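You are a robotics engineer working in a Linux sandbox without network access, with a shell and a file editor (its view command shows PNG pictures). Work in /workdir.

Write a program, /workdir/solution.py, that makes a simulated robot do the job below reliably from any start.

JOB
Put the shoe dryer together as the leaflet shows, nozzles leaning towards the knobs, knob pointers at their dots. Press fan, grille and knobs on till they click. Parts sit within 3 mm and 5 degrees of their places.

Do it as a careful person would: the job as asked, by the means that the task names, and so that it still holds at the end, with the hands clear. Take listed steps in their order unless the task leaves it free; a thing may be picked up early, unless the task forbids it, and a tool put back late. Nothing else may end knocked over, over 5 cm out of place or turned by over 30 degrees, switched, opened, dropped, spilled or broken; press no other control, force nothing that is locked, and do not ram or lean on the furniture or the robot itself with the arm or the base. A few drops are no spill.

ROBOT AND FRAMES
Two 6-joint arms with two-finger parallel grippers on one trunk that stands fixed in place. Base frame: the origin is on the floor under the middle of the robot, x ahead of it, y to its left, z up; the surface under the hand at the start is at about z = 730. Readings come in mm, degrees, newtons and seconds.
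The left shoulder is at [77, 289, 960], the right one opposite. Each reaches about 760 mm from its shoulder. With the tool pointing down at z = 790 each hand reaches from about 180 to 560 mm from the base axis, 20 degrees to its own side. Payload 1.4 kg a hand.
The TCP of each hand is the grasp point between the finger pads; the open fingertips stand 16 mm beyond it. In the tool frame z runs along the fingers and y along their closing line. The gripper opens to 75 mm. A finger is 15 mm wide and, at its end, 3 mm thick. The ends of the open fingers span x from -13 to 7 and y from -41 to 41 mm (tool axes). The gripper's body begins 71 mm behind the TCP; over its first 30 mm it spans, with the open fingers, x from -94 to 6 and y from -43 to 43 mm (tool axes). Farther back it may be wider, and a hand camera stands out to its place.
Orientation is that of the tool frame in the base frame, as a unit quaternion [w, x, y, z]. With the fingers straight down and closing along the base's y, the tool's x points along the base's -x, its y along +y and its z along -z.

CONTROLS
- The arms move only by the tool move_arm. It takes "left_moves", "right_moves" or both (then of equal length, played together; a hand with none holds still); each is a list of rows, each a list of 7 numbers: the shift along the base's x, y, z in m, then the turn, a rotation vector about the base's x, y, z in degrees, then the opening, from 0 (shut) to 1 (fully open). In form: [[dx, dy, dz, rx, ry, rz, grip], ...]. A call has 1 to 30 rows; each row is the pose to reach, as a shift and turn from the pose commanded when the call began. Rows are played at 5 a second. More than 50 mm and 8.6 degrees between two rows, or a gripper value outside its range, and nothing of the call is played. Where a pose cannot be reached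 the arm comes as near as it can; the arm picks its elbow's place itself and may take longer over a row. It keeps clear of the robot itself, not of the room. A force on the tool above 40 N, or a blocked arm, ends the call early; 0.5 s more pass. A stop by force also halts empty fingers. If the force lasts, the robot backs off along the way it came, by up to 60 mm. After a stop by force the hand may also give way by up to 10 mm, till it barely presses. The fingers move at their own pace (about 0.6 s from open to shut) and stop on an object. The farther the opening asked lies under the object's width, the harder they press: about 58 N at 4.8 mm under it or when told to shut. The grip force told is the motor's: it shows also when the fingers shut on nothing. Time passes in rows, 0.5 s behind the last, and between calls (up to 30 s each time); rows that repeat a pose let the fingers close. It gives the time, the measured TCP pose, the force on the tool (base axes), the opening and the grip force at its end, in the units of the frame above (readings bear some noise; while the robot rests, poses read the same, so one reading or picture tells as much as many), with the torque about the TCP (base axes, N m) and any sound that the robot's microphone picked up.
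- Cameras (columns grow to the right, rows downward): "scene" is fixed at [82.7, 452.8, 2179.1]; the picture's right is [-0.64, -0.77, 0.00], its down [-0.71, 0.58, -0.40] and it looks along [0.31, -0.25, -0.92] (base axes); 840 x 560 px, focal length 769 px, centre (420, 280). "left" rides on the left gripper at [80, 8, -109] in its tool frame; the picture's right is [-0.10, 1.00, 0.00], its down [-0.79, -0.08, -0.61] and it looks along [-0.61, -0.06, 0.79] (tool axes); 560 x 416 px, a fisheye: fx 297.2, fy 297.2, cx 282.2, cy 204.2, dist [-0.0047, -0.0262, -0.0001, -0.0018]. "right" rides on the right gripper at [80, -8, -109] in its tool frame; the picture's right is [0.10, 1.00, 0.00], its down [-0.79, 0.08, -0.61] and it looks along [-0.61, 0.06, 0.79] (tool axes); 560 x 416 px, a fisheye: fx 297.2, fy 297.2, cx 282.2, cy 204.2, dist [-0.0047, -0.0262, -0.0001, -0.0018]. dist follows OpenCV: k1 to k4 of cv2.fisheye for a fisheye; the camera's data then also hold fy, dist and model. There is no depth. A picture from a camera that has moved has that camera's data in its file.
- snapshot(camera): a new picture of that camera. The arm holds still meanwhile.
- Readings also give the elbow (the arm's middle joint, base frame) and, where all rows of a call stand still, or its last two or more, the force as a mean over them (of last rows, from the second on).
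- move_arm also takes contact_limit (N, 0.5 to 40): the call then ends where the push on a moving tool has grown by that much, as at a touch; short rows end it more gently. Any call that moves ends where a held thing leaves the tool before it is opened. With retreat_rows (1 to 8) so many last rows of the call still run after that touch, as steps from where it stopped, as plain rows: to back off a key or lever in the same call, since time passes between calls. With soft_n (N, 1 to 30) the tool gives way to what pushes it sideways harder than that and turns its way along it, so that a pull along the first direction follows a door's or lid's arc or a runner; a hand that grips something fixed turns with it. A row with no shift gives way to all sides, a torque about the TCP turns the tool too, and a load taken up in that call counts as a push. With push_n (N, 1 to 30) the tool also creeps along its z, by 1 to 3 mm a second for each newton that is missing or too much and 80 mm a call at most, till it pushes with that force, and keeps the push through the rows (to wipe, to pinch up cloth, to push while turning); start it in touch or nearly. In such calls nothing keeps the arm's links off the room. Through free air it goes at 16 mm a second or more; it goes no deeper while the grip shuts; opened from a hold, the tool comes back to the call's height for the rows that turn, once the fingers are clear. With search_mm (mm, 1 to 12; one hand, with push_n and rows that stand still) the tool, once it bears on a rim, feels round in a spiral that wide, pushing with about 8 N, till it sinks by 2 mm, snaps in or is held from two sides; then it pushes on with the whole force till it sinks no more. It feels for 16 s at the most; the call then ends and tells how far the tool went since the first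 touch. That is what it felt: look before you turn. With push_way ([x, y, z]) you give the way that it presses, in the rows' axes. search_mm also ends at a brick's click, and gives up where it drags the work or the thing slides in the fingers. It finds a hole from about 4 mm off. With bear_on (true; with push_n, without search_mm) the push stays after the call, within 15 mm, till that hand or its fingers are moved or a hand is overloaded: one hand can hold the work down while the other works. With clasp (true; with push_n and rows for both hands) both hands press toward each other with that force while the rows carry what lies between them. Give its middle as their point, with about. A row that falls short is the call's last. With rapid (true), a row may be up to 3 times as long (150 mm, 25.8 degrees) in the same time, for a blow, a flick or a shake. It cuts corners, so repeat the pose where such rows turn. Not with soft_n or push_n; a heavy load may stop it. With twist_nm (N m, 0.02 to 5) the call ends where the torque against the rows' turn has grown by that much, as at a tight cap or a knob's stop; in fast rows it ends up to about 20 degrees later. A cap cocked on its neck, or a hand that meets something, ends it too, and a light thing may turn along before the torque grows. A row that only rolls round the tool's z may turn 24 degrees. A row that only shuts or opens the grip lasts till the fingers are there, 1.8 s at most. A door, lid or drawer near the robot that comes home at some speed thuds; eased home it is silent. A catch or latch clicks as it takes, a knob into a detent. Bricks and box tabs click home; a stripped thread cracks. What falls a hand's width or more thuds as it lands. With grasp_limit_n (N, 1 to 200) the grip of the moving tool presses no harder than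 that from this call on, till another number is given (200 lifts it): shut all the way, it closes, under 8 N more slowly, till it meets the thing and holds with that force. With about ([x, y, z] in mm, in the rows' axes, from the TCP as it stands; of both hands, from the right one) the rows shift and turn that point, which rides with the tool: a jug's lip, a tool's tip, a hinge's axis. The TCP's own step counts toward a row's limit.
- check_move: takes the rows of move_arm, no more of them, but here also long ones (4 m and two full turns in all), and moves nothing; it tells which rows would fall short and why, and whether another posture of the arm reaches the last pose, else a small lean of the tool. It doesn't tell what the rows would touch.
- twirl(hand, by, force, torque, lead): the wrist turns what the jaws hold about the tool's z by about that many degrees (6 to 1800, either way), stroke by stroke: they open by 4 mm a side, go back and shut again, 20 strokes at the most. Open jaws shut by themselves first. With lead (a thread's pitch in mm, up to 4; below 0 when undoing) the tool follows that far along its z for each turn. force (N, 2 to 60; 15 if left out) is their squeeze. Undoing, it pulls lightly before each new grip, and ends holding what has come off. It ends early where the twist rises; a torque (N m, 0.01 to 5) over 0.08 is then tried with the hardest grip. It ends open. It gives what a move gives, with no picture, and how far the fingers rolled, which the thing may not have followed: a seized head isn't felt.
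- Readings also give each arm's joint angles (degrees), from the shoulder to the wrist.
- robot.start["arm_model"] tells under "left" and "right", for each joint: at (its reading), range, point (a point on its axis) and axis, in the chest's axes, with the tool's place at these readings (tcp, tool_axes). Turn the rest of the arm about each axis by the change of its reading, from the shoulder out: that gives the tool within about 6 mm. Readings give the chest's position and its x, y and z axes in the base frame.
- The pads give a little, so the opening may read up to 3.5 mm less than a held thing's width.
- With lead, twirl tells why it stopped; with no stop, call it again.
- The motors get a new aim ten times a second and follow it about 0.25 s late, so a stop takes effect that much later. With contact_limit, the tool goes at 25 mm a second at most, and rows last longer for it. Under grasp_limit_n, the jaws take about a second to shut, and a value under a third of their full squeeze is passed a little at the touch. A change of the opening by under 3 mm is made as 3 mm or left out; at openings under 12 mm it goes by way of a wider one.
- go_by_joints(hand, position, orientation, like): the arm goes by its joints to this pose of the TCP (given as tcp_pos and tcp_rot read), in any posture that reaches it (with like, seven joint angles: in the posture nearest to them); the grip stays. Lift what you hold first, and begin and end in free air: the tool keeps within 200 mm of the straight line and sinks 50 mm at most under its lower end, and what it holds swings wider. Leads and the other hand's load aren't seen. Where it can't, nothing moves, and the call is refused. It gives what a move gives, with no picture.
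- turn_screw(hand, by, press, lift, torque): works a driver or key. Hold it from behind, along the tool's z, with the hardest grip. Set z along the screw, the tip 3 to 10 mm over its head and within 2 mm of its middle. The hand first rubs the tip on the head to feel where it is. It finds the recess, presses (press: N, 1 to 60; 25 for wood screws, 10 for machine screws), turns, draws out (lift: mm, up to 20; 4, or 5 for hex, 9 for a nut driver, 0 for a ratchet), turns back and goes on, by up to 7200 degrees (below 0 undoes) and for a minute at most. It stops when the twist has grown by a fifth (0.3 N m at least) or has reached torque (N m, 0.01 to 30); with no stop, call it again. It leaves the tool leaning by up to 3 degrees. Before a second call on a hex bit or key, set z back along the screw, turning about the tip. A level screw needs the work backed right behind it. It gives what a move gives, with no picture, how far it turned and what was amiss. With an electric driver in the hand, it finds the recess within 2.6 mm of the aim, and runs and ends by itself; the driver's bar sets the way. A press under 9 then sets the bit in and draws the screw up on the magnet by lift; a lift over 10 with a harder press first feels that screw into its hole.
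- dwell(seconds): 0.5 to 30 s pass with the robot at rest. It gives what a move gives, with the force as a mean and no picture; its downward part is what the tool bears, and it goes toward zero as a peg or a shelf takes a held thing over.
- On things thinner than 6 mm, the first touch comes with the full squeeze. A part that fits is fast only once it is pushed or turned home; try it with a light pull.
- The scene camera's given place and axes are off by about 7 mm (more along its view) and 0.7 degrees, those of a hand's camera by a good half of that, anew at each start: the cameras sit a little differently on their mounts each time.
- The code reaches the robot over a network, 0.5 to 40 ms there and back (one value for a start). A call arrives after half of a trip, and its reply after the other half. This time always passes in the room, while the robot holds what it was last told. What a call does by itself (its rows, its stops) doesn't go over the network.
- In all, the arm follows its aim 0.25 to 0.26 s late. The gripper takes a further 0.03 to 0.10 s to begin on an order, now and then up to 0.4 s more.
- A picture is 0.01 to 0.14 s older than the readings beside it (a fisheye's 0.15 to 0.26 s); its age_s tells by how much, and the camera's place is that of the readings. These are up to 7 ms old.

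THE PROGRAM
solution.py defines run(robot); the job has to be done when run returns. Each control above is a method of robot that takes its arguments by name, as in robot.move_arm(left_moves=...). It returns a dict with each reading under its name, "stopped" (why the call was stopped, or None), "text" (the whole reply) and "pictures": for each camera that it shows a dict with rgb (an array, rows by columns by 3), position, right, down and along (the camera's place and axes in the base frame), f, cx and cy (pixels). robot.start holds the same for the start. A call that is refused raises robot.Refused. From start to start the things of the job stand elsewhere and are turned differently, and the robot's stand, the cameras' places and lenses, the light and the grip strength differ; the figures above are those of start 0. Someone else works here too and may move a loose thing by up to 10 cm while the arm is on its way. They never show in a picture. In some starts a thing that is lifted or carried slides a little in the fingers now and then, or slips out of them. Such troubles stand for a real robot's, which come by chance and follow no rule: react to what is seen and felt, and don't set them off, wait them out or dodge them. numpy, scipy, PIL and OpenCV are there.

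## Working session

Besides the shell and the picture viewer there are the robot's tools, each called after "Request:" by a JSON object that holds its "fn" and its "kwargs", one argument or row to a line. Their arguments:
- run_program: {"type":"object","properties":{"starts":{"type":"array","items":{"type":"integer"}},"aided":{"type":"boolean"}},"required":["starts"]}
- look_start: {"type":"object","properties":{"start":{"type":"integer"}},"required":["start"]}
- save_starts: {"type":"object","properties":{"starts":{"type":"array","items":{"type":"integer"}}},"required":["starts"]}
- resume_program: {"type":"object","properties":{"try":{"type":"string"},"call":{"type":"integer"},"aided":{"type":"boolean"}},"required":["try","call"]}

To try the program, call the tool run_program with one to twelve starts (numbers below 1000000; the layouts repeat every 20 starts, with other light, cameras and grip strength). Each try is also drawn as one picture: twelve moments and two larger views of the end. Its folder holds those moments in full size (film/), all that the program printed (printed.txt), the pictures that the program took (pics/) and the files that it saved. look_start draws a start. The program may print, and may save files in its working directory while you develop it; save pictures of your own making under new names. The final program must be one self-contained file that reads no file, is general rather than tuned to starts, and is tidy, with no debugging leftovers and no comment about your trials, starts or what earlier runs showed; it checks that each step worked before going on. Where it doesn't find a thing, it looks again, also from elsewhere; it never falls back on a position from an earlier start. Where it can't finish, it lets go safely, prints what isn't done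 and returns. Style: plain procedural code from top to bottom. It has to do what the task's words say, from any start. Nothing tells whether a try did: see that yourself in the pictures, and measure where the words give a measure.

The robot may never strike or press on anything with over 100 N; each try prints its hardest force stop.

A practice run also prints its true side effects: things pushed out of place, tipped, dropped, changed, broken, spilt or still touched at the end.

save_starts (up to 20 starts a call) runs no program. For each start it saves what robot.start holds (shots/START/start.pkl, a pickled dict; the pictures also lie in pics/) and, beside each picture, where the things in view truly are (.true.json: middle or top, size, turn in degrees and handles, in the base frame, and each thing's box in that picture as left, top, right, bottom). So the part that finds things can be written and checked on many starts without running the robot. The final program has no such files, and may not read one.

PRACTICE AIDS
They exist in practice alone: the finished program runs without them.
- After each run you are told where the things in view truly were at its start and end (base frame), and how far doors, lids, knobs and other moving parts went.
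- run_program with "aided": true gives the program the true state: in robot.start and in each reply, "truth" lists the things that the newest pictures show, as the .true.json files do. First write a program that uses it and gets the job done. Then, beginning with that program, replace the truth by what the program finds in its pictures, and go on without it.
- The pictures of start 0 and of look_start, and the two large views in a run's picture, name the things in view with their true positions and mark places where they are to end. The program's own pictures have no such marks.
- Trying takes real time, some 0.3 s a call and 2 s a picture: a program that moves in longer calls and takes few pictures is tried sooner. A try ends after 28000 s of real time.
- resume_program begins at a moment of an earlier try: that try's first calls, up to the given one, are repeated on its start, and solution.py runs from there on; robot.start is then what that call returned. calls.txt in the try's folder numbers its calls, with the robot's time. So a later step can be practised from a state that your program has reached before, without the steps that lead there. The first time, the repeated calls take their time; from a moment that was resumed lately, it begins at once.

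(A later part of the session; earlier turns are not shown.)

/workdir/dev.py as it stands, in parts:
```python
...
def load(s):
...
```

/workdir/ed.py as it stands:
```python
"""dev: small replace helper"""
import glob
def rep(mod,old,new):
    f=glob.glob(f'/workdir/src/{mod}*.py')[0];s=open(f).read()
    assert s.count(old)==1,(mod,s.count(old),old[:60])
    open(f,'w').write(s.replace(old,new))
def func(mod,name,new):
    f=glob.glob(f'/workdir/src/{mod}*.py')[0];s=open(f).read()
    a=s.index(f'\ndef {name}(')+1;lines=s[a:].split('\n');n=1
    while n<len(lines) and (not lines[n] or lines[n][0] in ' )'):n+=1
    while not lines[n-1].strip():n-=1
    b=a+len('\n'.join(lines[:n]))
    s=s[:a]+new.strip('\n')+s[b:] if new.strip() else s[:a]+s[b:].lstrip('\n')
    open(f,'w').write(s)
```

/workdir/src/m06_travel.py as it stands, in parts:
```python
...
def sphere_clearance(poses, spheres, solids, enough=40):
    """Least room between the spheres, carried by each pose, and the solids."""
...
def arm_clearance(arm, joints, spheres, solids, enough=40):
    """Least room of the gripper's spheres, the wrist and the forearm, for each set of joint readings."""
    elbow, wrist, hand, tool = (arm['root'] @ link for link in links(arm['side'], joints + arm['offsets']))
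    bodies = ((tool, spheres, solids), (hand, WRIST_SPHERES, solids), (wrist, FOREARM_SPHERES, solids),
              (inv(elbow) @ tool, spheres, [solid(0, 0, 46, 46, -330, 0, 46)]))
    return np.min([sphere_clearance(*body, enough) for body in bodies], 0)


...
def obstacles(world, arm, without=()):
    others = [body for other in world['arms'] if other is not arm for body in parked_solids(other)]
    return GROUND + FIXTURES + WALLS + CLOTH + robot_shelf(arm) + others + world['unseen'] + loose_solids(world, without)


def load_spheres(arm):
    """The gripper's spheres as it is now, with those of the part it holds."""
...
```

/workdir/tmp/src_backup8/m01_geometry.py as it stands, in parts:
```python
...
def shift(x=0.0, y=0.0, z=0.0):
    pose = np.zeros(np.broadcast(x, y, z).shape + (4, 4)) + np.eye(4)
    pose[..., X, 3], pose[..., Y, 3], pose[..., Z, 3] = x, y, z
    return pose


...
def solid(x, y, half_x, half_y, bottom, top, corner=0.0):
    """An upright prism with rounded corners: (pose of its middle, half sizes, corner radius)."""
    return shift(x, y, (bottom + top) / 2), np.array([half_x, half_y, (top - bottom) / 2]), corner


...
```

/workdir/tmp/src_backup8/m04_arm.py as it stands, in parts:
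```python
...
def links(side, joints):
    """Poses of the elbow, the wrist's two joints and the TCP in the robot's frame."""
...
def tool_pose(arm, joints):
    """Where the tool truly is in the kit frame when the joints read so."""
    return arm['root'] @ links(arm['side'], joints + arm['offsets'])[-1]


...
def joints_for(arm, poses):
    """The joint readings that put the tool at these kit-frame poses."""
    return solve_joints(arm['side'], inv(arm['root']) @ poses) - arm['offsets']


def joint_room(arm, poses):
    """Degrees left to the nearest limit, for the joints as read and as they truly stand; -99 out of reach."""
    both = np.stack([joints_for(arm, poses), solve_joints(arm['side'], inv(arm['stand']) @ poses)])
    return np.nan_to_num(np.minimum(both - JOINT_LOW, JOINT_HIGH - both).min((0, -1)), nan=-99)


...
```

```bash
cd /workdir && cat t74.py && cat src/m06_travel.py
```

```text
"""why travel fails: run tile x y z"""
from dev import *
import dev
run='runs/'+sys.argv[1];T=pickle.load(open(run+'/tiles.pkl','rb'));w=pickle.load(open(run+'/world.pkl','rb'))
tag,kind,pose,v=T[int(sys.argv[2])];tool,ih,near,play_=v['load']
arm=min(w['arms'],key=lambda a:norm(gap(tool_pose(a,v['joints'])@a['mount'],v['pose'])))
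arm['joints']=v['joints'];arm['in hand']=ih;arm['held']={'kind':kind,'pose':pose};arm['width']=35;w['parts']=[];w['unseen']=list(near)
solids=obstacles(w,arm,[]);sp=load_spheres(arm)
print(arm['name'],arm['joints'],'room',joint_room(arm,tool_pose(arm,arm['joints'])),'clear',arm_clearance(arm,arm['joints'][None],sp,solids))
for b in solids:
    c=arm_clearance(arm,arm['joints'][None],sp,[b])[0]
    if c<30:print('  ',b[0][:3,3],b[1],c)
elbow,wrist,hand,t=(arm['root']@l for l in links(arm['side'],arm['joints'][None]+arm['offsets']))
print('own upper arm',sphere_clearance(inv(elbow)@t,sp,[solid(0,0,46,46,-330,0,46)]))
for lift in (1,2,4,8,18,32):
    j=arm['joints']-[0,lift,0,0,0,0];print(lift,tool_pose(arm,j)[:3,3],arm_clearance(arm,j[None],sp,solids))
for up in (5,10,20,40,80):
    t=shift(z=up)@tool_pose(arm,arm['joints']);j=joints_for(arm,t);print('up',up,joint_room(arm,t),arm_clearance(arm,j[None],sp,solids))
goal=np.array(list(map(float,sys.argv[3:6])))
for yaw in (0,180):
    above=shift(*goal)@shift(z=36)@rot(Z,yaw)@inv(ih);print('goal',joint_room(arm,above),joints_for(arm,above),arm_clearance(arm,joints_for(arm,above)[None],sp,solids))
    if joint_room(arm,above)>0:
        dev.follow=lambda *a,**k:True;dev.note=lambda *a:print(a)
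        t=time.time();print(travel(w,arm,joints_for(arm,above)),time.time()-t)
# ---------------------------------------------------------------- keeping clear and getting about

HAND_SPHERES = np.array([[x, y, -70, 16] for x in (-81, -56, -31, -7) for y in (-31, -10, 10, 31)]
                        + [[-44, 0, -105, 34], [-44, 0, -135, 36], [-44, 0, -168, 55]]
                        + [[82, y, -121, 21.5] for y in (-8, 8)] + [[x, 0, -122, 15] for x in (-5, 15, 35, 55)], float)
WRIST_SPHERES = np.array([[-42, 0, 0, 42], [-72, 0, 0, 42]], float)
FOREARM_SPHERES = np.array([[0, 0, -back, 50] for back in range(0, 201, 50)] + [[0, 0, -FOREARM, 65]])
LIFTS = (0, 8, 18, 32)
IN_REACH = solid(15, 0, 15 - TABLE_FRONT, 480, -999, 999)
AIM = unit(np.array([-0.3, 0, 0.95]))


def gripper_spheres(opening):
    """Rows of (x, y, z, radius) that cover the gripper in its tool frame."""
    rows = []
    for z in (14.5, 9, 3, -4, -12, -21, -32, -45, -58):
        front, back, inner, outer = (np.interp(-z, -FINGER_Z, sizes)
                                     for sizes in (FINGER_FRONT, FINGER_BACK, FINGER_INNER, FINGER_OUTER))
        radius = (outer - inner) / 2
        for x in np.linspace(back + radius, front - radius, int((front - back) / (5 + radius)) + 2):
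            rows += [[x, side * (opening / 2 + inner + radius), z, radius] for side in (1, -1)]
    heels = [[x, side * (opening / 2 + 18), -59, 12] for x in (-85, -1) for side in (1, -1)]
    return np.vstack([rows, heels, HAND_SPHERES])


def sphere_clearance(poses, spheres, solids, enough=40):
    """Least room between the spheres, carried by each pose, and the solids."""
    middle = (spheres[:, :3].max(0) + spheres[:, :3].min(0)) / 2
    span = np.max(norm(spheres[:, :3] - middle, axis=1) + spheres[:, 3])
    centres, hubs = carry(poses, spheres[:, :3]), carry(poses, [middle])[:, 0]
    room = np.full(len(poses), float(enough))
    for body in solids:
        near = np.flatnonzero(distance_to(body, hubs) - span < np.maximum(room, 0) - 1e9 * (room < -8))
        if len(near):
            room[near] = np.minimum(room[near], np.min(distance_to(body, centres[near]) - spheres[:, 3], 1))
    return room


def arm_clearance(arm, joints, spheres, solids, enough=40):
    """Least room of the gripper's spheres, the wrist and the forearm, for each set of joint readings."""
    elbow, wrist, hand, tool = (arm['root'] @ link for link in links(arm['side'], joints + arm['offsets']))
    bodies = ((tool, spheres, solids), (hand, WRIST_SPHERES, solids), (wrist, FOREARM_SPHERES, solids),
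              (inv(elbow) @ tool, spheres, [solid(0, 0, 46, 46, -330, 0, 46)]))
    return np.min([sphere_clearance(*body, enough) for body in bodies], 0)


def robot_shelf(arm):
    columns = [solid(COLUMN[X], side * COLUMN[Y], 60, 60, 860, 1010, 60) for side in (1, -1)]
    return moved(arm['stand'], [solid(0, 0, 178, 448, 783, 870)] + columns)


def parking(arm):
    return np.array([62.0 * arm['side'], -20, 120, 65, 0, 0])


def loose_solids(world, without=()):
    """Solids of the leaflet and of the parts whose places are known."""
    solids = list(world['leaflet'])
    for part in world['parts']:
        if not any(part is other for other in without):
            solids += moved(part['pose'], SHAPES[part['kind']]['solids'])
    return solids


def parked_solids(arm):
    _, wrist, hand, tool = (arm['root'] @ link for link in links(arm['side'], parking(arm) + arm['offsets']))
    return (moved(wrist, [solid(0, 0, 55, 55, -300, 50)]) + moved(hand, [solid(-57, 0, 57, 42, -42, 42)])
            + moved(tool, [solid(8, 0, 108, 55, -220, 20)]))


def obstacles(world, arm, without=()):
    others = [body for other in world['arms'] if other is not arm for body in parked_solids(other)]
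    return GROUND + FIXTURES + WALLS + CLOTH + robot_shelf(arm) + others + world['unseen'] + loose_solids(world, without)


def load_spheres(arm):
    """The gripper's spheres as it is now, with those of the part it holds."""
    spheres = gripper_spheres(arm['width'])
    if arm['held'] is None:
        return spheres
    load = SHAPES[arm['held']['kind']]['spheres']
    return np.vstack([spheres, np.column_stack([carry(arm['in hand'], load[:, :3]), load[:, 3]])])


def level_routes(arm, start, goal):
    """Routes on which the tool keeps to a level and to a straight line, as far as the joints allow."""
    shares = np.linspace(0, 1, 5)
    tools = tool_pose(arm, start + np.outer(shares, goal - start))
    line, routes = np.linspace(tools[0, :3, 3], tools[-1, :3, 3], len(shares)), []
    for level in range(60, 261, 40):
        tools[:, :3, 3] = np.maximum(line, [-999, -999, level])
        routes.append([start, *joints_for(arm, tools[joint_room(arm, tools) > 2]), goal])
    return routes


def drop_risk(arm, route):
    """How long a route takes, weighted by how easily a part that slips out on it would bounce out of reach."""
    path = np.vstack([route[:1]] + [np.linspace(a, b, 7)[1:] for a, b in zip(route, route[1:])])
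    points = tool_pose(arm, path)[:, :3, 3]
    times = np.maximum(np.abs(np.diff(path, axis=0)).max(1) / 9, norm(np.diff(points, axis=0), axis=1) / 42)
    heights = np.maximum(points[1:, Z], 60) - TABLE
    return times @ ((heights / 350) ** 2 + np.exp(np.minimum(distance_to(IN_REACH, points[1:]) / (20 + 0.45 * heights), 0.5)))


def lowered(arm, route, is_free, random):
    """The route, bent bit by bit towards the least risk for a carried part."""
    route = route[:1] + [point for a, b in zip(route, route[1:]) if np.any(a != b)
                         for point in np.linspace(a, b, int(np.abs(b - a).max() / 20) + 2)[1:]]
    for _ in range(60 * (len(route) - 2)):
        k = random.integers(1, len(route) - 1)
        joints = route[k] + random.random() * ((route[k - 1] + route[k + 1]) / 2 - route[k]) + random.normal(0, 2, 6)
        tool = shift(*random.normal([0, 0, -12], 16)) @ tool_pose(arm, joints)
        way = [route[k - 1], joints_for(arm, tool), route[k + 1]]
        if (joint_room(arm, tool) > 3 and drop_risk(arm, way) < drop_risk(arm, route[k - 1:k + 2]) - 0.01
                and is_free(*way[:2], 8) and is_free(*way[1:], 8)):
            route[k] = way[1]
    return route


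def travel(world, arm, goal, margins=(14, 7)):
    """Take the arm to the goal joint readings along a way that keeps the first of the margins it can. True if it got there."""
    solids, spheres, start = obstacles(world, arm, [arm['held']]), load_spheres(arm), arm['joints']
    ends = tool_pose(arm, np.array([start, goal]))[:, :3, 3]
    at_ends = arm_clearance(arm, np.array([start, goal]), spheres, solids)
    known = {}

    def is_free(a, b, more=0):
        key = a.tobytes(), b.tobytes(), more
        if key not in known:
            path = np.linspace(a, b, int(np.abs(b - a) @ [1, 1, 0.8, 0.5, 0.4, 0.3] / 1.2) + 2)
            away = norm(tool_pose(arm, path)[:, None, :3, 3] - ends, axis=2)
            needed = np.minimum(margins[0] + more, np.min(at_ends - 1.5 + (0.12 + more / 100) * away, 1))
            known[key] = np.all(arm_clearance(arm, path, spheres, solids) > needed)
        return known[key]

    raised = [[end - [0, lift, 0, 0, 0, 0] for lift in LIFTS] for end in (start, goal)]
    routes = sorted(([start, a, b, goal] for a in raised[0] for b in raised[1]), key=lambda r: -r[1][1] - r[2][1])
    upright = [[end] + [joints_for(arm, tool) for tool in shift(z=np.array([50.0, 100])) @ tool_pose(arm, end)
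                        if joint_room(arm, tool) > 2] for end in (start, goal)]
    routes += [[start, a, b, goal] for a in upright[0] for b in upright[1]]
    for wide in np.repeat([8, 16, 30], 40):
        a, b = (np.clip(end + world['random'].normal([0, -wide, 0, 0, 0, 0], wide), JOINT_LOW + 3, JOINT_HIGH - 3)
                for end in (start, goal))
        routes.append([start, a, b, goal])
    if arm['held'] is not None:
        routes = sorted(routes + level_routes(arm, start, goal), key=lambda route: drop_risk(arm, route))
    for route in routes:
        if is_free(*route[-2:]) and all(is_free(a, b) for a, b in zip(route, route[1:])):
            if arm['held'] is None:
                return follow(world, arm, route[1:])
            risk, top = drop_risk(arm, route), tool_pose(arm, np.array(route))[:, Z, 3].max()  # DBG
            route = lowered(arm, route, is_free, world['random'])
            note('route', None, len(route), None, risk, drop_risk(arm, route), top, tool_pose(arm, np.array(route))[:, Z, 3].max(), ends[0], ends[1])  # DBG
            return follow(world, arm, route[1:], pace=0.8)
    note('NO ROUTE', None, arm['name'], None, margins, ends[0], ends[1], at_ends)  # DBG
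    return len(margins) > 1 and travel(world, arm, goal, margins[1:])


def park(world, arm):
    """Get an arm out of the way, beside its shoulder."""
    return np.abs(arm['joints'] - parking(arm)).max() < 3 or travel(world, arm, parking(arm))


def use_arm(world, arm):
    for other in world['arms']:
        if other is not arm:
            park(world, other)


def viewpoints(world, arm, targets, distances, count):
    """Random free postures from which the arm's camera is aimed at one of the targets."""
    random = world['random']
    aimed = rot(Y, np.degrees(np.arctan2(-AIM[X], AIM[Z]))) @ shift(*-arm['mount'][:3, 3])
    poses = (shift(*targets[random.integers(len(targets), size=count)].T) @ rot(Z, random.uniform(0, 360, count))
             @ rot(Y, 180 - 58 * np.sqrt(random.random(count))) @ rot(Z, random.uniform(0, 360, count))
             @ shift(z=-random.uniform(*distances, count)) @ aimed)
    joints = joints_for(arm, poses[joint_room(arm, poses) > 8])
    joints = joints[(np.abs(joints[:, 0] - 10 * arm['side']) < 65) & (np.abs(joints[:, 4]) < 60)]
    return joints[arm_clearance(arm, joints, load_spheres(arm), obstacles(world, arm)) > 20]


def choose_views(world, arms, points, distances, count, earlier=(), without=()):
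    """Postures (arm, joints) that together show the points from near and from many sides."""
    choices = [(arm, joints) for arm in arms for joints in viewpoints(world, arm, points, distances, 2500)[:250]]
    if not choices:
        return []
    screens = FIXTURES + robot_shelf(arms[0]) + loose_solids(world, without)
    cameras = np.array([tool_pose(arm, joints) @ arm['mount'] for arm, joints in choices] + list(earlier))
    local = carry(inv(cameras), points)
    across, down = (np.degrees(np.arctan2(local[..., k], np.hypot(local[..., 1 - k], local[..., Z]))) for k in (X, Y))
    seen = (local[..., Z] > 0) & (np.hypot(across, 1.2 * down) < 47) & (down > -35) & (down < 0.6 * np.abs(across) - 9)
    for k, camera in enumerate(cameras):
        seen[k, seen[k]] = ~hidden(camera[:3, 3], points[seen[k]], screens)
    rays = cameras[:, None, :3, 3] - points
    worth = seen * np.minimum(distances[0] / norm(rays, axis=2), 1) * np.minimum(unit(rays)[..., Z] / 0.7, 1)
    novelty, need = np.full(seen.shape, 45.0), np.ones(len(points))
    picked = list(range(len(choices), len(cameras)))
    for turn in range(len(earlier) + count):
        if turn == len(picked):
            gain = (worth * novelty * need).sum(1)[:len(choices)]
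            effort = [np.abs(joints - arm['joints']).max() for arm, joints in choices]
            picked.append(int(np.argmax(gain / (1 + np.array(effort) / 900))))
        k = picked[turn]
        novelty = np.where(seen[k], np.minimum(novelty, angle_between(rays, rays[k])), novelty)
        need *= 1 - 0.5 * worth[k]
    return [choices[k] for k in dict.fromkeys(picked[len(earlier):])]


def in_short_order(choices):
    """The postures arm by arm, each followed by its nearest."""
    ordered, waiting = [], list(choices)
    while waiting:
        arm, joints = ordered[-1] if ordered else (waiting[0][0], waiting[0][0]['joints'])
        costs = [np.abs(j - joints).max() if a is arm else 999 + np.abs(j - a['joints']).max() for a, j in waiting]
        ordered.append(waiting.pop(int(np.argmin(costs))))
    return ordered


def look(world, arm):
    view = take_view(world, arm)
    if arm['held'] is not None:
        arm['held']['pose'] = tool_pose(arm, arm['joints']) @ arm['in hand']
    view['anchored'] = anchor(arm, view, (4, 2.5, 1.5), robot_shelf(arm) + loose_solids(world))
    view['arm'] = arm
    arm['drift'] = view['pose'] @ inv(tool_pose(arm, view['joints']) @ arm['mount'])
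    if 'tint' in arm:
        fallen = any(is_over_base(part) and abs(part['pose'][Z, Z]) < 0.7 for part in world['parts'] if part is not arm['held'])
        label_hues(view, arm['tint'], world['leaflet'], fallen)
    return view


def look_from(world, choices):
    views = []
    for arm, joints in in_short_order(choices):
        use_arm(world, arm)
        if travel(world, arm, joints):
            views.append(look(world, arm))
    return views


def find_kit(world, arm):
    """Calibrate an arm against the base from a ring of postures above it. True if the base was found."""
    use_arm(world, arm)
    for x, y in ((0, 0), (0, 130), (0, -130), (110, 0), (-110, 0)):
        pose = shift(x - 70, y, 175) @ rot(Y, -15) @ DOWN
        if joint_room(arm, pose) > 5 and follow(world, arm, [joints_for(arm, pose)]):
            view = take_view(world, arm)
            view['pose'], quality = find_base(view)
            if quality > 0.45 and anchor(arm, view, (8, 5, 3, 2, 1.5), []):
                break
    else:
        return False
    points = np.array([[x, y, 0.0] for x in (-60, 0, 60) for y in (-100, 0, 100)])
    views = [view]
    for _, joints in in_short_order(choose_views(world, [arm], points, (230, 300), 6, [view['pose']])):
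        if travel(world, arm, joints, [30]):
            view = take_view(world, arm)
            pose, quality = find_base(view)
            view['pose'] = pose if quality > 0.45 else view['pose']
            anchor(arm, view, (8, 5, 3, 2, 1.5), [])
            views.append(view)
    find_fingers(arm, views)
    return len(arm['sightings']) >= 4
```

```bash
cd /workdir && cat > t80.py <<'EOF'
"""which segment fails: run tile x y z"""
from dev import *
import dev
run='runs/'+sys.argv[1];T=pickle.load(open(run+'/tiles.pkl','rb'));w=pickle.load(open(run+'/world.pkl','rb'))
tag,kind,pose,v=T[int(sys.argv[2])];tool,ih,near,play_=v['load']
arm=min(w['arms'],key=lambda a:norm(gap(tool_pose(a,v['joints'])@a['mount'],v['pose'])))
arm['joints']=v['joints'];arm['in hand']=ih;arm['held']={'kind':kind,'pose':pose};arm['width']=35;w['parts']=[];w['unseen']=list(near)
solids=obstacles(w,arm,[]);sp=load_spheres(arm)
goal=np.array(list(map(float,sys.argv[3:6])))
print('in hand',ih.round(1)); print('tool',tool_pose(arm,arm['joints']).round(1))
def prof(a,b):
    path=np.linspace(a,b,16)
    print(arm_clearance(arm,path,sp,solids).round(0))
    elbow, wrist, hand, tool = (arm['root'] @ link for link in links(arm['side'], path + arm['offsets']))
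    print('   tool',sphere_clearance(tool,sp,solids).round(0))
    print('   wrist',sphere_clearance(hand,WRIST_SPHERES,solids).round(0))
    print('   fore',sphere_clearance(wrist,FOREARM_SPHERES,solids).round(0))
    print('   own',sphere_clearance(inv(elbow)@tool,sp,[solid(0, 0, 46, 46, -330, 0, 46)]).round(0))
for yaw in (0,180):
    above=shift(*goal)@shift(z=36)@rot(Z,yaw)@inv(ih)
    if joint_room(arm,above)>0:
        g=joints_for(arm,above);s=arm['joints']
        up=lambda e,h:joints_for(arm,shift(z=h)@tool_pose(arm,e))
        print(s,g,[joint_room(arm,shift(z=h)@tool_pose(arm,e)) for e in (s,g) for h in (50,100)])
        prof(s,up(s,50));prof(s,up(s,100));prof(up(s,100),up(g,100));prof(up(g,100),g)
EOF
python3 t80.py 031_start62 89 -49 -98 -18
```

```text
in hand [[-0.6  0.  -0.8 71.5]
 [ 0.   1.   0.   0. ]
 [ 0.8  0.  -0.6 79. ]
 [ 0.   0.   0.   1. ]]
tool [[  -0.1    1.    -0.1 -158.2]
 [   0.8    0.1    0.6  -43. ]
 [   0.6    0.    -0.8   -2.6]
 [   0.     0.     0.     1. ]]
[ 18.36  17.39 157.72  -8.15 -38.91 104.76] [ 41.61 -19.85 142.96  11.9   30.82  29.75] [np.float64(13.396126660128289), np.float64(13.556055400436037), np.float64(41.918305826282875), np.float64(50.548741183883564)]
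[12. 12. 11. 11. 11. 10. 10. 10. 10. 10. 10. 11. 11. 12. 14. 16.]
   tool [12. 12. 11. 11. 11. 10. 10. 10. 10. 10. 10. 11. 11. 12. 14. 16.]
   wrist [40. 40. 40. 40. 40. 40. 40. 40. 40. 40. 40. 40. 40. 40. 40. 40.]
   fore [40. 40. 40. 40. 40. 40. 40. 40. 40. 40. 40. 40. 40. 40. 40. 40.]
   own [40. 40. 40. 40. 40. 40. 40. 40. 40. 40. 40. 40. 40. 40. 40. 40.]
[12. 10.  9.  7.  6.  5.  5.  7.  9. 12. 18. 24. 31. 32. 32. 33.]
   tool [12. 10.  9.  7.  6.  5.  5.  7.  9. 12. 18. 24. 31. 32. 32. 33.]
   wrist [40. 40. 40. 40. 40. 40. 40. 40. 40. 40. 40. 40. 40. 40. 40. 40.]
   fore [40. 40. 40. 40. 40. 40. 40. 40. 40. 40. 40. 40. 40. 40. 40. 40.]
   own [40. 40. 40. 40. 40. 40. 40. 40. 40. 40. 40. 40. 40. 40. 40. 40.]
[33. 35. 35. 35. 34. 29. 25. 24. 30. 40. 40. 40. 40. 40. 40. 40.]
   tool [33. 35. 35. 35. 34. 29. 25. 24. 30. 40. 40. 40. 40. 40. 40. 40.]
   wrist [40. 40. 40. 40. 40. 40. 40. 40. 40. 40. 40. 40. 40. 40. 40. 40.]
   fore [40. 40. 40. 40. 40. 40. 40. 40. 40. 40. 40. 40. 40. 40. 40. 40.]
   own [40. 40. 40. 40. 40. 40. 40. 40. 40. 40. 40. 40. 40. 40. 40. 40.]
[40. 40. 40. 40. 40. 40. 40. 40. 40. 40. 40. 40. 37. 31. 24. 18.]
   tool [40. 40. 40. 40. 40. 40. 40. 40. 40. 40. 40. 40. 37. 31. 24. 18.]
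   wrist [40. 40. 40. 40. 40. 40. 40. 40. 40. 40. 40. 40. 40. 40. 40. 40.]
   fore [40. 40. 40. 40. 40. 40. 40. 40. 40. 40. 40. 40. 40. 40. 40. 40.]
   own [40. 40. 40. 40. 40. 40. 40. 40. 40. 40. 40. 40. 40. 40. 40. 40.]
```

```bash
cd /workdir && cat > tmp/e71.py <<'EOF'
from ed import *
rep('m06','''    upright = [[end] + [joints_for(arm, tool) for tool in shift(z=np.array([50.0, 100])) @ tool_pose(arm, end)
                        if joint_room(arm, tool) > 2] for end in (start, goal)]
    routes += [[start, a, b, goal] for a in upright[0] for b in upright[1]]
''','''    up, down = ([end] + [joints_for(arm, tool) for tool in shift(z=np.arange(35.0, 141, 35)) @ tool_pose(arm, end)
                         if joint_room(arm, tool) > 2] for end in (start, goal))
    routes += [up[:a + 1] + down[b::-1] for a in range(len(up)) for b in range(len(down)) if a + b]
''')
EOF
PYTHONPATH=. python3 tmp/e71.py && python3 t74.py 031_start62 89 -49 -98 -18 | tail -8; cat t39.py
```

```text
up 20 13.299772149343625 [12.14]
up 40 13.364041657899747 [12.21]
up 80 13.492183033404359 [27.46]
goal 32.04444828214832 [ 41.61 -19.85 142.96  11.9   30.82  29.75] [17.69]
('NO ROUTE', None, 'right', None, (14, 7), array([-158.16,  -42.99,   -2.58]), array([-63.53, -98.  , 123.51]), array([12.21, 17.69]))
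('route', None, 9, None, np.float64(7.799881693669156), np.float64(6.483087802236133), np.float64(158.51351763907894), np.float64(158.51351763907894), array([-158.16,  -42.99,   -2.58]), array([-63.53, -98.  , 123.51]))
True 3.4798266887664795
goal -49.38898884386958 [  20.45   49.1    58.44  117.49  -14.81 -167.39] [17.69]
"""kinematic dry run of the planner on saved surveys"""
from dev import *
import dev
from t22 import light_world
for s in map(int,sys.argv[1:]):
    w,d=light_world(s);w['time']=0;w['steps']=leaflet_steps();w['t0']=t=time.time();out=[]
    for a in w['arms']:a['held']=None
    def co(world,m):
        if 'step' in m:return sl(world,m)
        p=m['part'];out.append(f"{p['kind'][0]}{p['kind'][1]}:{m['arm']['name'][0]}"+(f"s{m['skew']:.0f}" if m['skew'] else '')+(f"/{m['slant']:.0f}" if m['slant']>50 else '')+('' if m['last'] else '>'))
        p['pose']=m['to']['rest']
        if m['last']:p['fitted']=True;m['goal']['part']=p
        else:p['detours']=p.get('detours',0)+1
    def sl(world,m):
        p=m['part'];out.append(f"SLIDE:{m['arm']['name'][0]}{fmt(m['step'][:2])}");p['pose']=shift(*m['step'])@p['pose'];p['slides']=p.get('slides',0)+1
    dev.slide=sl;dev.carry_out=co;dev.find_again=lambda *a:None;dev.look_for_missing=lambda *a:None
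    dev.note=lambda tag,v,k,p,*r:out.append(tag.upper()) if tag in('early','NO PLAN') else None
    dev.check_stack=lambda *a:None;assemble(w);left=[k for k,_ in open_steps(w)]
    print(s,d['origin'][:2],' '.join(out),'LEFT' if left else '',[(p['kind'],middle_of(p).round(),round(tilt_of(p['pose']))) for p in spare_parts(w,left[0])] if left else '',round(time.time()-t),flush=True)
```

```bash
cd /workdir && (OMP_NUM_THREADS=1 nohup python3 t39.py 0 1 2 3 4 5 6 7 8 9 > tmp/dry_a.txt 2>&1 &) ; (OMP_NUM_THREADS=1 nohup python3 t39.py 10 11 12 13 14 15 16 17 18 19 > tmp/dry_b.txt 2>&1 &) ; wc src/*; cat build.py; cat src/m11_job.py
```

```text
    99    522   3684 src/m01_geometry.py
   101    651   5083 src/m02_camera.py
   113    844   6050 src/m03_kit.py
   261   1596  13164 src/m04_arm.py
   120    880   6553 src/m05_shapes.py
   265   1814  13928 src/m06_travel.py
   401   2907  22915 src/m07_seeing.py
   405   2996  23199 src/m08_planning.py
   284   1772  14770 src/m09_finding.py
   281   1800  14278 src/m10_handling.py
   183   1056   8730 src/m11_job.py
  2513  16838 132354 total
"""concatenate src/m*.py into solution.py without the debug lines"""
import glob,sys
parts=[]
for f in sorted(glob.glob('/workdir/src/m*.py')):
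    parts.append('\n'.join(l for l in open(f).read().split('\n') if not l.endswith('# DBG')).strip('\n'))
s='\n\n\n'.join(parts)+'\n'
while '\n\n\n\n' in s:s=s.replace('\n\n\n\n','\n\n\n')
assert 'note(' not in s
compile(s,'solution.py','exec')
open(sys.argv[1] if len(sys.argv)>1 else '/workdir/solution.py','w').write(s);print(s.count('\n'),'lines')
# ---------------------------------------------------------------- the job

EASY = 3.5
TIME_ALLOWED, MOST_MOVES = 6000, 120


def spare_parts(world, kind=None):
    return [part for part in world['parts'] if 'fitted' not in part and kind in (None, part['kind'])]


def last_place(world, part):
    return dict(world['steps'])[part['kind']][-1]


def first_of(moves):
    return next((move for move in moves if move is not None), None)


def carry_out(world, move):
    """Slide a part, or take it and put it down again: at its goal or, where that fails, at a spare place.

    After any trouble, the base and the stack that the part is meant for are looked at too.
    """
    if 'step' in move:
        return slide(world, move)
    note('MOVE', None, move['part']['kind'], None, move['arm']['name'], middle_of(move['part']), move['part']['pose'][Z, Z], 'to', move['to']['pose'][:3, 3], move['to']['pose'][Z, Z], 'skew', move['skew'], 'slant', move['slant'], len(move['chain']), len(getattr(world['robot'], 'log', [])), time.time() - world['t0'])  # DBG
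    if not (take(world, move) and deliver(world, move)):
        check_base(world)
        check_stack(world, move['goal']['pose'][:2, 3])


def deliver(world, move):
    """Put the held part down, by another move if this one fails, and see how it lies. True if all went as planned."""
    arm, part, goal = move['arm'], move['part'], move['goal']
    for attempt in range(4):
        if put(world, move):
            views = [look(world, arm)]
            if not move['last']:
                part['detours'] = part.get('detours', 0) + 1
                find_again(world, part, views)
                return attempt == 0
            seated = check_seat(world, part, move['to'], views)
            if seated or goal['clicks']:
                goal['part'], part['fitted'] = part, True
            return seated and attempt == 0
        note('NOT PUT', None, part['kind'], None)  # DBG
        if not still_held(world, arm):
            return False
        if move['last']:
            goal.setdefault('missed by ' + arm['name'], []).append(move['last grasp'])
        aside = not check_load(world, arm) or attempt > 0 or 'tried' in move['to'] or world['time'] > TIME_ALLOWED
        move = plan_moves(world, part, goal, True, aside)[1] or move
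    put_back(world, arm, move)
    return False


def put_back(world, arm, move):
    """Lower the held part onto a free spot of the board, as it is held, and let it go there."""
    part = arm['held']
    solids = obstacles(world, arm, [part])
    spots = [place(shift(*spot['pose'][:2, 3]) @ rot(Z, yaw) @ set_down(part['kind'], frame(part['pose'][:3, :3], 0)))
             for spot in spare_places('grille', solids, world['random']) for yaw in range(-90, 91, 30)]
    tools = np.array([spot['pose'] for spot in spots]) @ inv(arm['in hand'])
    room = np.minimum(joint_room(arm, tools), joint_room(arm, shift(z=LIFT) @ tools))
    room[room > 0] = np.minimum(room[room > 0], arm_clearance(arm, joints_for(arm, tools[room > 0]), load_spheres(arm), solids) + 9)
    if not any(put(world, dict(move, to=spots[k])) for k in np.argsort(-room)[:4] if still_held(world, arm)):
        let_go(world, arm, move)
    find_again(world, part)


def next_move(world, kind, places):
    """The first move towards the first of the places, with the parts shared out among them in the easiest way."""
    parts = spare_parts(world, kind)
    plans = [[plan_moves(world, part, goal, False) for part in parts] for goal in places[:len(parts)]]
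    chosen = linear_sum_assignment([[min(cost, 2 * EASY) for cost, _ in row] for row in plans])[1][0]
    cost, move = plans[0][chosen]
    for part in parts[chosen:] + parts[:chosen]:
        if cost < EASY or (move is not None and part is not parts[chosen]):
            break
        cost, move = min([(cost, move), plan_moves(world, part, places[0], True)], key=lambda plan: plan[0])
    note('plan', None, kind, None, cost, [c for c, _ in plans[0]])  # DBG
    return move


def clearing_move(world, kind, goal):
    """A move that gets another part out of the way of one of this kind; None if there is none."""
    for part in spare_parts(world, kind):
        near = sorted(spare_parts(world), key=lambda other: norm(middle_of(other) - middle_of(part)))[1:4]
        near = [other for other in near if norm(middle_of(other) - middle_of(part)) < 160]
        keep_free = [solid(*middle_of(part)[:2], 130, 130, TABLE, 0, 130)]
        for without in [[other] for other in near] + [near] * (len(near) > 1):
            if plan_moves(world, part, goal, True, without=without)[1] is not None:
                for other in without:
                    move = plan_moves(world, other, last_place(world, other), True, True, keep_free)[1]
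                    if move is not None:
                        return move
    return None


def early_move(world, part, goal, built, gone):
    """A move for a part that would be hard to take once these solids are built and those parts gone; else None."""
    if cost_to_take(world, part, part['pose'], SKEWS[:1], built, gone) < 1.5:
        return None
    now, later = cost_to_take(world, part, part['pose'], SKEWS), cost_to_take(world, part, part['pose'], SKEWS, built, gone)
    move = plan_moves(world, part, goal, True, True, built)[1] if later > now + 0.7 else None
    return safer(world, move) or (plan_slide(world, part, goal) if later == np.inf else None)


def fetch_early(world, steps):
    """Move to spare places those parts that the growing dryer would bar the way to."""
    built, gone = [], []
    for kind, places in steps:
        built += [body for goal in places[:-1] for body in moved(goal['pose'], SHAPES[kind]['solids'])]
        for _ in range(3 * len(places)):
            move = first_of(early_move(world, part, places[-1], built, gone) for part in spare_parts(world, kind))
            if move is None or world['time'] > TIME_ALLOWED:
                break
            note('early', None, kind, None, middle_of(move['part']))  # DBG
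            carry_out(world, move)
        built += moved(places[-1]['pose'], SHAPES[kind]['solids'])
        gone += spare_parts(world, kind)


def move_out_of_place(world, kind, goal):
    """A move for a loose part that lies in or over the goal; None if there is none."""
    way_in = shift(z=goal['depth'] + np.array([4.0, 20])) @ goal['pose']
    for part in spare_parts(world):
        if sphere_clearance(way_in, SHAPES[kind]['spheres'], moved(part['pose'], SHAPES[part['kind']]['solids'])).min() < 0:
            other_kind = part['kind'] != kind
            return plan_moves(world, part, last_place(world, part) if other_kind else goal, True, other_kind)[1]
    return None


def work_on(world, kind, empty):
    """Make a move towards filling the first of these empty places. False if no way is left."""
    if not spare_parts(world, kind):
        look_for_missing(world)
    if not spare_parts(world, kind):
        return False
    move = (move_out_of_place(world, kind, empty[0])
            or safer(world, next_move(world, kind, empty))
            or first_of(plan_slide(world, part, empty[0]) for part in spare_parts(world, kind))
            or clearing_move(world, kind, empty[0]))
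    if move is not None:
        carry_out(world, move)
        return True
    note('NO PLAN', None, kind, None)  # DBG
    for part in spare_parts(world, kind):
        find_again(world, part)
    empty[0]['dead ends'] = empty[0].get('dead ends', 0) + 1
    return empty[0]['dead ends'] < 3


def open_steps(world):
    """The leaflet's steps that are not done: a kind of part and its empty places."""
    steps = [(kind, [goal for goal in places if 'part' not in goal]) for kind, places in world['steps']]
    return [(kind, empty) for kind, empty in steps if empty]


def assemble(world):
    """Work on the first step that isn't done, till the stacks are seen to stand complete or no way is left."""
    clear_before = ['fan wheel', 'long duct']
    for _ in range(MOST_MOVES):
        if not open_steps(world) or world['time'] > TIME_ALLOWED:
            return
        kind, empty = open_steps(world)[0]
        if kind in clear_before:
            clear_before.remove(kind)
            fetch_early(world, open_steps(world))
        if not work_on(world, kind, empty):
            return
        for socket in [] if open_steps(world) else SOCKETS:
            check_stack(world, socket)


def run(robot):
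    world = new_world(robot)
    if survey(world):
        assemble(world)
    for arm in world['arms']:
        park(world, arm)
    left_out = [kind for kind, _ in open_steps(world)]
    print('Not fitted: ' + ', '.join(left_out) if left_out else 'The shoe dryer is put together.')
```

```bash
cd /workdir && cat src/m10_handling.py
```

```text
# ---------------------------------------------------------------- taking and putting

HOVER = 4
FEELING_FORCE = 4
ENTERED = 2.6
ASTRAY = 9
SLIDING_FORCE = 4


def load_pose(arm):
    return tool_now(arm) @ arm['in hand']


def still_held(world, arm):
    """Whether the fingers still have their part; if not, it is looked for below them."""
    if arm['held'] is not None and arm['width'] < 5:
        part, arm['held'] = arm['held'], None
        note('LOST', None, part['kind'], None, load_pose(arm)[:3, 3])  # DBG
        forget(world, part)
        straight(world, arm, shift(z=30) @ tool_now(arm))
        look_for_missing(world, load_pose(arm)[:3, 3])
    return arm['held'] is not None


def let_go(world, arm, move):
    """Loosen the fingers, so that the part comes to rest between them, then open them and draw the hand back."""
    for opening in (arm['width'] + 6, max(move['room'], arm['width'] + 12)):
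        set_opening(world, arm, opening)
    arm['held'] = None
    straight(world, arm, tool_now(arm) @ shift(z=-move['back']), 8)


def play_in_grip(move):
    """How far a part may sit off the planned grasp: more if it is taken askew, or if it rocks on a nozzle's bend."""
    rocking = (move['part']['kind'] == 'nozzle') * (1 if abs(move['grasp'][Y, Y]) < 0.5 else 0.2)
    return HOLDING + np.maximum(TWISTING * min(move['skew'], 20) / 20, ROCKING * rocking)


def holds_after(move, error):
    """How a part may sit in fingers that shut with this error at the pads: straightened, or still askew in part or whole."""
    askew = gap(np.eye(4), inv(PAD) @ inv(move['skewing']) @ PAD)
    return [PAD @ error @ nudge(np.eye(4), share * askew) @ inv(PAD) @ inv(move['grasp']) for share in (0, 0.5, 1)]


def take(world, move):
    """Pick a part up. True if it is in the fingers."""
    arm, part, grasp = move['arm'], move['part'], move['grasp']
    use_arm(world, arm)
    set_opening(world, arm, move['gape'])
    tool = part['pose'] @ grasp @ move['skewing']
    if travel(world, arm, joints_for(arm, tool @ shift(z=-move['back']))):
        if not check_part(world, arm, part):
            return False
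        tool = part['pose'] @ grasp @ move['skewing']
        if straight(world, arm, tool @ shift(z=-9), 9) and settle(world, arm, tool, -tool[:3, Z], 0.8):
            x, _, z, _, pitch, _ = gap(PAD, inv(tool_now(arm)) @ tool @ PAD)
            set_opening(world, arm, 0)
            note('shut', None, part['kind'], None, arm['width'], move['width'], [x, z, pitch], arm['force'])  # DBG
            if -6.5 < arm['width'] - move['width'] < 5:
                holds = holds_after(move, shift(x, 0, z) @ rot(Y, pitch))
                arm['held'], arm['in hand'], arm['play'] = part, holds[0], play_in_grip(move)
                arm['other holds'] = holds if move['skew'] else []
                straight(world, arm, shift(z=lift_from(part['pose'])) @ tool, 6)
                if still_held(world, arm):
                    check_load(world, arm)
                return arm['held'] is part
            part.setdefault('bad grasps', []).append(grasp)
        set_opening(world, arm, move['gape'])
        straight(world, arm, tool @ shift(z=-move['back']))
    note('MISSED', None, part['kind'], None)  # DBG
    part.setdefault('missed by ' + arm['name'], []).append(tool)
    find_again(world, part)
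    return False


def slide(world, move):
    """Press a fingertip on a part and draw it along the ground."""
    arm, part, step = move['arm'], move['part'], move['step']
    note('SLIDE', None, part['kind'], None, arm['name'], middle_of(part), step, move['tool'][:3, Z], len(getattr(world['robot'], 'log', [])))  # DBG
    use_arm(world, arm)
    set_opening(world, arm, 0)
    before, part['slides'] = middle_of(part), part.get('slides', 0) + 1
    if not travel(world, arm, joints_for(arm, shift(z=LIFT) @ move['tool'])) or not check_part(world, arm, part):
        return
    tool = shift(*middle_of(part) - before) @ move['tool']
    if straight(world, arm, shift(z=4) @ tool, 6):
        shares = np.concatenate([np.zeros(5), np.linspace(0, 1, int(norm(step) / 4) + 2), np.ones(2)])
        tools = shift(*np.outer(shares, step).T) @ tool
        forces = SLIDING_FORCE * (np.outer(shares > 0, 0.5 * unit(step)) - np.outer(np.minimum(np.arange(len(shares)) / 4, 1), UP))
        path = [joints + leaning(arm, joints, force, at[:3, 3]) for joints, force, at in zip(joints_near(arm, tools), forces, tools)]
        if all(play(world, arm, path[first:first + 30], first > 0) for first in range(0, len(path), 30)):
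            part['pose'] = shift(*step) @ part['pose']
        note('slid', None, part['kind'], None, gap(tools[-1], tool_now(arm)), arm['force'])  # DBG
    straight(world, arm, shift(z=LIFT) @ tool_now(arm), 6)
    find_again(world, part)


def bear(world, arm, pose, force, heading=(0, 0, 0), rows=4):
    """Send the held part to a pose, leaning so that it bears there with this force (N).

    heading: the way that it is to move, against which the joints' friction is made up for.
    """
    tool = pose @ inv(arm['in hand'])
    joints = joints_near(arm, tool)
    ahead = np.clip((joints_near(arm, shift(*np.multiply(4, heading)) @ tool) - joints) / 0.3, -1, 1)
    aim = joints + leaning(arm, joints, force, pose[:3, 3]) + SLACK * ahead
    return play(world, arm, np.linspace(arm['aim'], aim, rows + 1)[1:], True) and arm['width'] > 5


def ease_off(world, arm):
    bear(world, arm, load_pose(arm), 0 * UP)


def has_sunk(depths):
    return depths[-1] > np.median(depths[:max(len(depths) // 3, 1)]) + ENTERED


def leeway(spot, sunk):
    """How far to the side a part may get and still be over its place; a stack of ducts leans along with a spigot in it."""
    return ASTRAY * (2 if sunk and spot['depth'] == SPIGOT else 1)


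def feel_in(world, arm, spot, strokes):
    """Slide and twist the held part to and fro on the rim till it sinks, and follow it down. Gives its depths."""
    rim, centre = spot['pose'][Z, 3] + spot['depth'], np.zeros(3)
    drag = FEELING_FORCE * (0.15 if spot['depth'] == SPIGOT else 0.3)
    depths, end, idle = [rim - load_pose(arm)[Z, 3]], np.zeros(3), 0
    most_twist = 0 if spot['clicks'] else np.clip(joint_room(arm, tool_now(arm)) - 1, 0, 4.5)
    while depths[-1] < spot['depth'] - 1.8 and len(depths) < strokes + 9:
        sunk = has_sunk(depths)
        if idle > (strokes if abs(depths[0]) < ENTERED and not sunk else 4):
            break
        angle = np.radians(204 * len(depths) + 7 * strokes)
        way = np.array([np.cos(angle), np.sin(angle), 0])
        follows = not idle and (sunk or depths[-1] > ENTERED)
        twist = (-1) ** len(depths) * np.clip(0.5 * len(depths) - 1.5, 0, most_twist)
        twist = np.clip(gap(spot['pose'], load_pose(arm))[5], -most_twist, most_twist) if sunk or follows else twist
        height = max(spot['depth'] - (depths[-1] + 6 if sunk or follows else depths[0] + 1), -1)
        aim = shift(*centre[:2], height) @ nudge(spot['pose'], [0, 0, 0, 0, 0, twist])
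        if follows:
            going = bear(world, arm, aim, -FEELING_FORCE * UP, -UP, 3)
        else:
            radius = 1.5 if sunk else min(2.05 + 0.15 * len(depths), 4.2)
            going = bear(world, arm, shift(*radius * way) @ aim, drag * way - FEELING_FORCE * UP, way, 5)
            last, end = end, gap(spot['pose'], load_pose(arm))[:3] * [1, 1, 0]
            if idle and not sunk:
                centre = np.clip(centre - 0.15 * (last + end), -3.5, 3.5)
                drag = np.clip(drag + 0.08 * (radius - (end - last) @ way / 2), 0, 0.5 * FEELING_FORCE)
        depths.append(rim - load_pose(arm)[Z, 3])
        note('  stroke', None, len(depths), None, depths[-1], gap(spot['pose'], load_pose(arm))[[0, 1, 3, 4, 5]], arm['force'], drag, centre[:2])  # DBG
        idle = 0 if has_sunk(depths) and depths[-1] > max(depths[:-1]) + 0.8 else idle + 1
        if not going or norm(end) > leeway(spot, has_sunk(depths)):
            break
    return depths


def hover(world, arm, spot):
    """Hold the part just above a place, going by pictures of both. False if that can't be done as it is held."""
    solids = around(obstacles(world, arm, [arm['held']]), spot['pose'][:3, 3])
    for _ in range(2):
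        if not check_load(world, arm) and spot['depth']:
            return False
        end = spot['pose'] @ inv(arm['in hand'])
        tool = shift(z=spot['depth'] + spot['neck'] + HOVER) @ end
        away, stations = gap(tool_now(arm), tool), np.array([tool, end])
        if (norm(away[3:]) > 25 or joint_room(arm, stations).min() < 0
                or arm_clearance(arm, joints_for(arm, stations), gripper_spheres(arm['width']), solids).min() < -4):
            note('NO ROOM', None, arm['held']['kind'], None, away, joint_room(arm, stations))  # DBG
            return False
        far = norm(away) > 12 or norm(away[3:]) > 5
        if (far and not straight(world, arm, shift(z=6) @ tool, 6)) or not settle(world, arm, tool):
            return False
    return True


def correct_depth(arm, higher):
    """The held part was felt to be so much higher than thought: shift it along the line of sight, as no picture can."""
    sight = unit(carry(arm['in hand'], SHAPES[arm['held']['kind']]['middle']) - arm['mount'][:3, 3])
    rise = (tool_now(arm)[:3, :3] @ sight)[Z]
    note('correct', None, arm['held']['kind'], None, higher, rise)  # DBG
    if abs(rise) > 0.5:
        arm['in hand'] = shift(*sight * higher / rise) @ arm['in hand']


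def insert(world, arm, spot):
    """Get the held part into its hole or onto its shaft. True if it went in."""
    for strokes in (10, 16, 17, 18, 19):
        if not hover(world, arm, spot):
            return False
        on_rim = shift(z=spot['depth'] - 1) @ spot['pose']
        bear(world, arm, on_rim, 0 * UP, -UP, 3 + spot['neck'] // 3)
        bear(world, arm, on_rim, -FEELING_FORCE * UP, -UP, 3)
        note('landed', None, arm['held']['kind'], None, gap(on_rim, load_pose(arm)), arm['force'])  # DBG
        if load_pose(arm)[Z, 3] > on_rim[Z, 3] - 4:
            look(world, arm)
            note('loaded', None, arm['held']['kind'], None, gap(on_rim, load_pose(arm)))  # DBG
        depths, spot['tried'] = feel_in(world, arm, spot, strokes), True
        sunk = has_sunk(depths) or depths[-1] > np.clip(spot['depth'] - 3, 3.5, 11)
        too_deep = depths[-1] > spot['depth'] + 7
        beside = too_deep or norm(gap(spot['pose'], load_pose(arm))[:2]) > leeway(spot, sunk)
        if arm['width'] > 5 and sunk and not beside:
            return True
        ease_off(world, arm)
        raised = shift(z=12 + spot['neck'] + max(depths[-1], 0)) @ tool_now(arm)
        if arm['width'] < 5 or not straight(world, arm, raised, 4) or too_deep:
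            return False
        if not beside and not -1.5 < np.median(depths) < 4:
            correct_depth(arm, np.clip(np.median(depths), -6, 6))
    return False


def set_pointer(world, arm, spot):
    """Turn the knob on its shaft till the pointer shows at its dot. True if it does."""
    for _ in range(5):
        check_load(world, arm)
        error = gap(spot['pose'], load_pose(arm))[5]
        note('pointer', None, arm['held']['kind'], None, error, arm['held']['pointer seen'])  # DBG
        if arm['held']['pointer seen'] and abs(error) < 1.2:
            return True
        bear(world, arm, spot['pose'] @ rot(Z, -0.3 * np.sign(error)), -2 * UP, rows=3 + int(abs(error) / 5))
    return False


def pressing_force(arm, spot, newtons):
    """A downward force, slanted just enough that the wrist's joints don't yield so far as to count as blocked."""
    joints = joints_near(arm, spot['pose'] @ inv(arm['in hand']))
    wrist = np.transpose([leaning(arm, joints, way, spot['pose'][:3, 3])[3:5] for way in np.eye(3)])
    yielding = -newtons * wrist[:, Z]
    sideways = np.linalg.lstsq(wrist[:, :2], np.clip(yielding, -9, 9) - yielding, rcond=None)[0]
    return np.append(sideways * min(0.33 * newtons / (norm(sideways) + 1e-9), 1), -newtons)


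def press_home(world, arm, spot):
    """Press the held part down, harder and harder, till it clicks. True if it did."""
    for hardest in (26, 29, 31):
        for force in range(8, 41, 3):
            if 'snap' in world['heard'] or arm['force'][Z] > hardest - 1.5 or load_pose(arm)[Z, 3] < spot['pose'][Z, 3] - 12:
                break
            going = bear(world, arm, spot['pose'], pressing_force(arm, spot, force), -UP, 3)
            note('  press', None, force, None, gap(spot['pose'], load_pose(arm)), arm['force'], world['heard'])  # DBG
            if not going:
                break
        bear(world, arm, spot['pose'], 0 * UP, rows=8)
        if 'snap' in world['heard']:
            return True
        grip_anew(world, arm, spot)
        if arm['held']['kind'].endswith('knob') and not set_pointer(world, arm, spot):
            break
    return False


def grip_anew(world, arm, spot):
    """Loosen the fingers, so that the part rights itself in its place, and grip it there."""
    ease_off(world, arm)
    set_opening(world, arm, arm['width'] + 9)
    settle(world, arm, shift(z=1) @ spot['pose'] @ inv(arm['in hand']), within=0.8)
    set_opening(world, arm, 0)


def put(world, move):
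    """Bring the held part to its place and let it go there. False if it is still in the fingers, or lost."""
    arm, part, spot = move['arm'], move['part'], move['to']
    above = shift(z=max(lift_from(spot['pose']), spot['depth'] + 18)) @ spot['pose'] @ inv(arm['in hand'])
    if joint_room(arm, above) < 0 or not travel(world, arm, joints_for(arm, above)):
        return False
    world['heard'] = []
    if spot['depth']:
        done = insert(world, arm, spot)
        if done and spot['clicks']:
            if load_pose(arm)[Z, 3] > spot['pose'][Z, 3] + 3.5:
                grip_anew(world, arm, spot)
            done = (not part['kind'].endswith('knob') or set_pointer(world, arm, spot)) and press_home(world, arm, spot)
    else:
        done = hover(world, arm, spot) and bear(world, arm, shift(z=-1) @ spot['pose'], -1.5 * UP, -UP)
    if not done:
        straight(world, arm, above, 6)
        return False
    ease_off(world, arm)
    let_go(world, arm, move)
    part.update(pose=spot['rest'], information=spread(3, 3))
    return True
```

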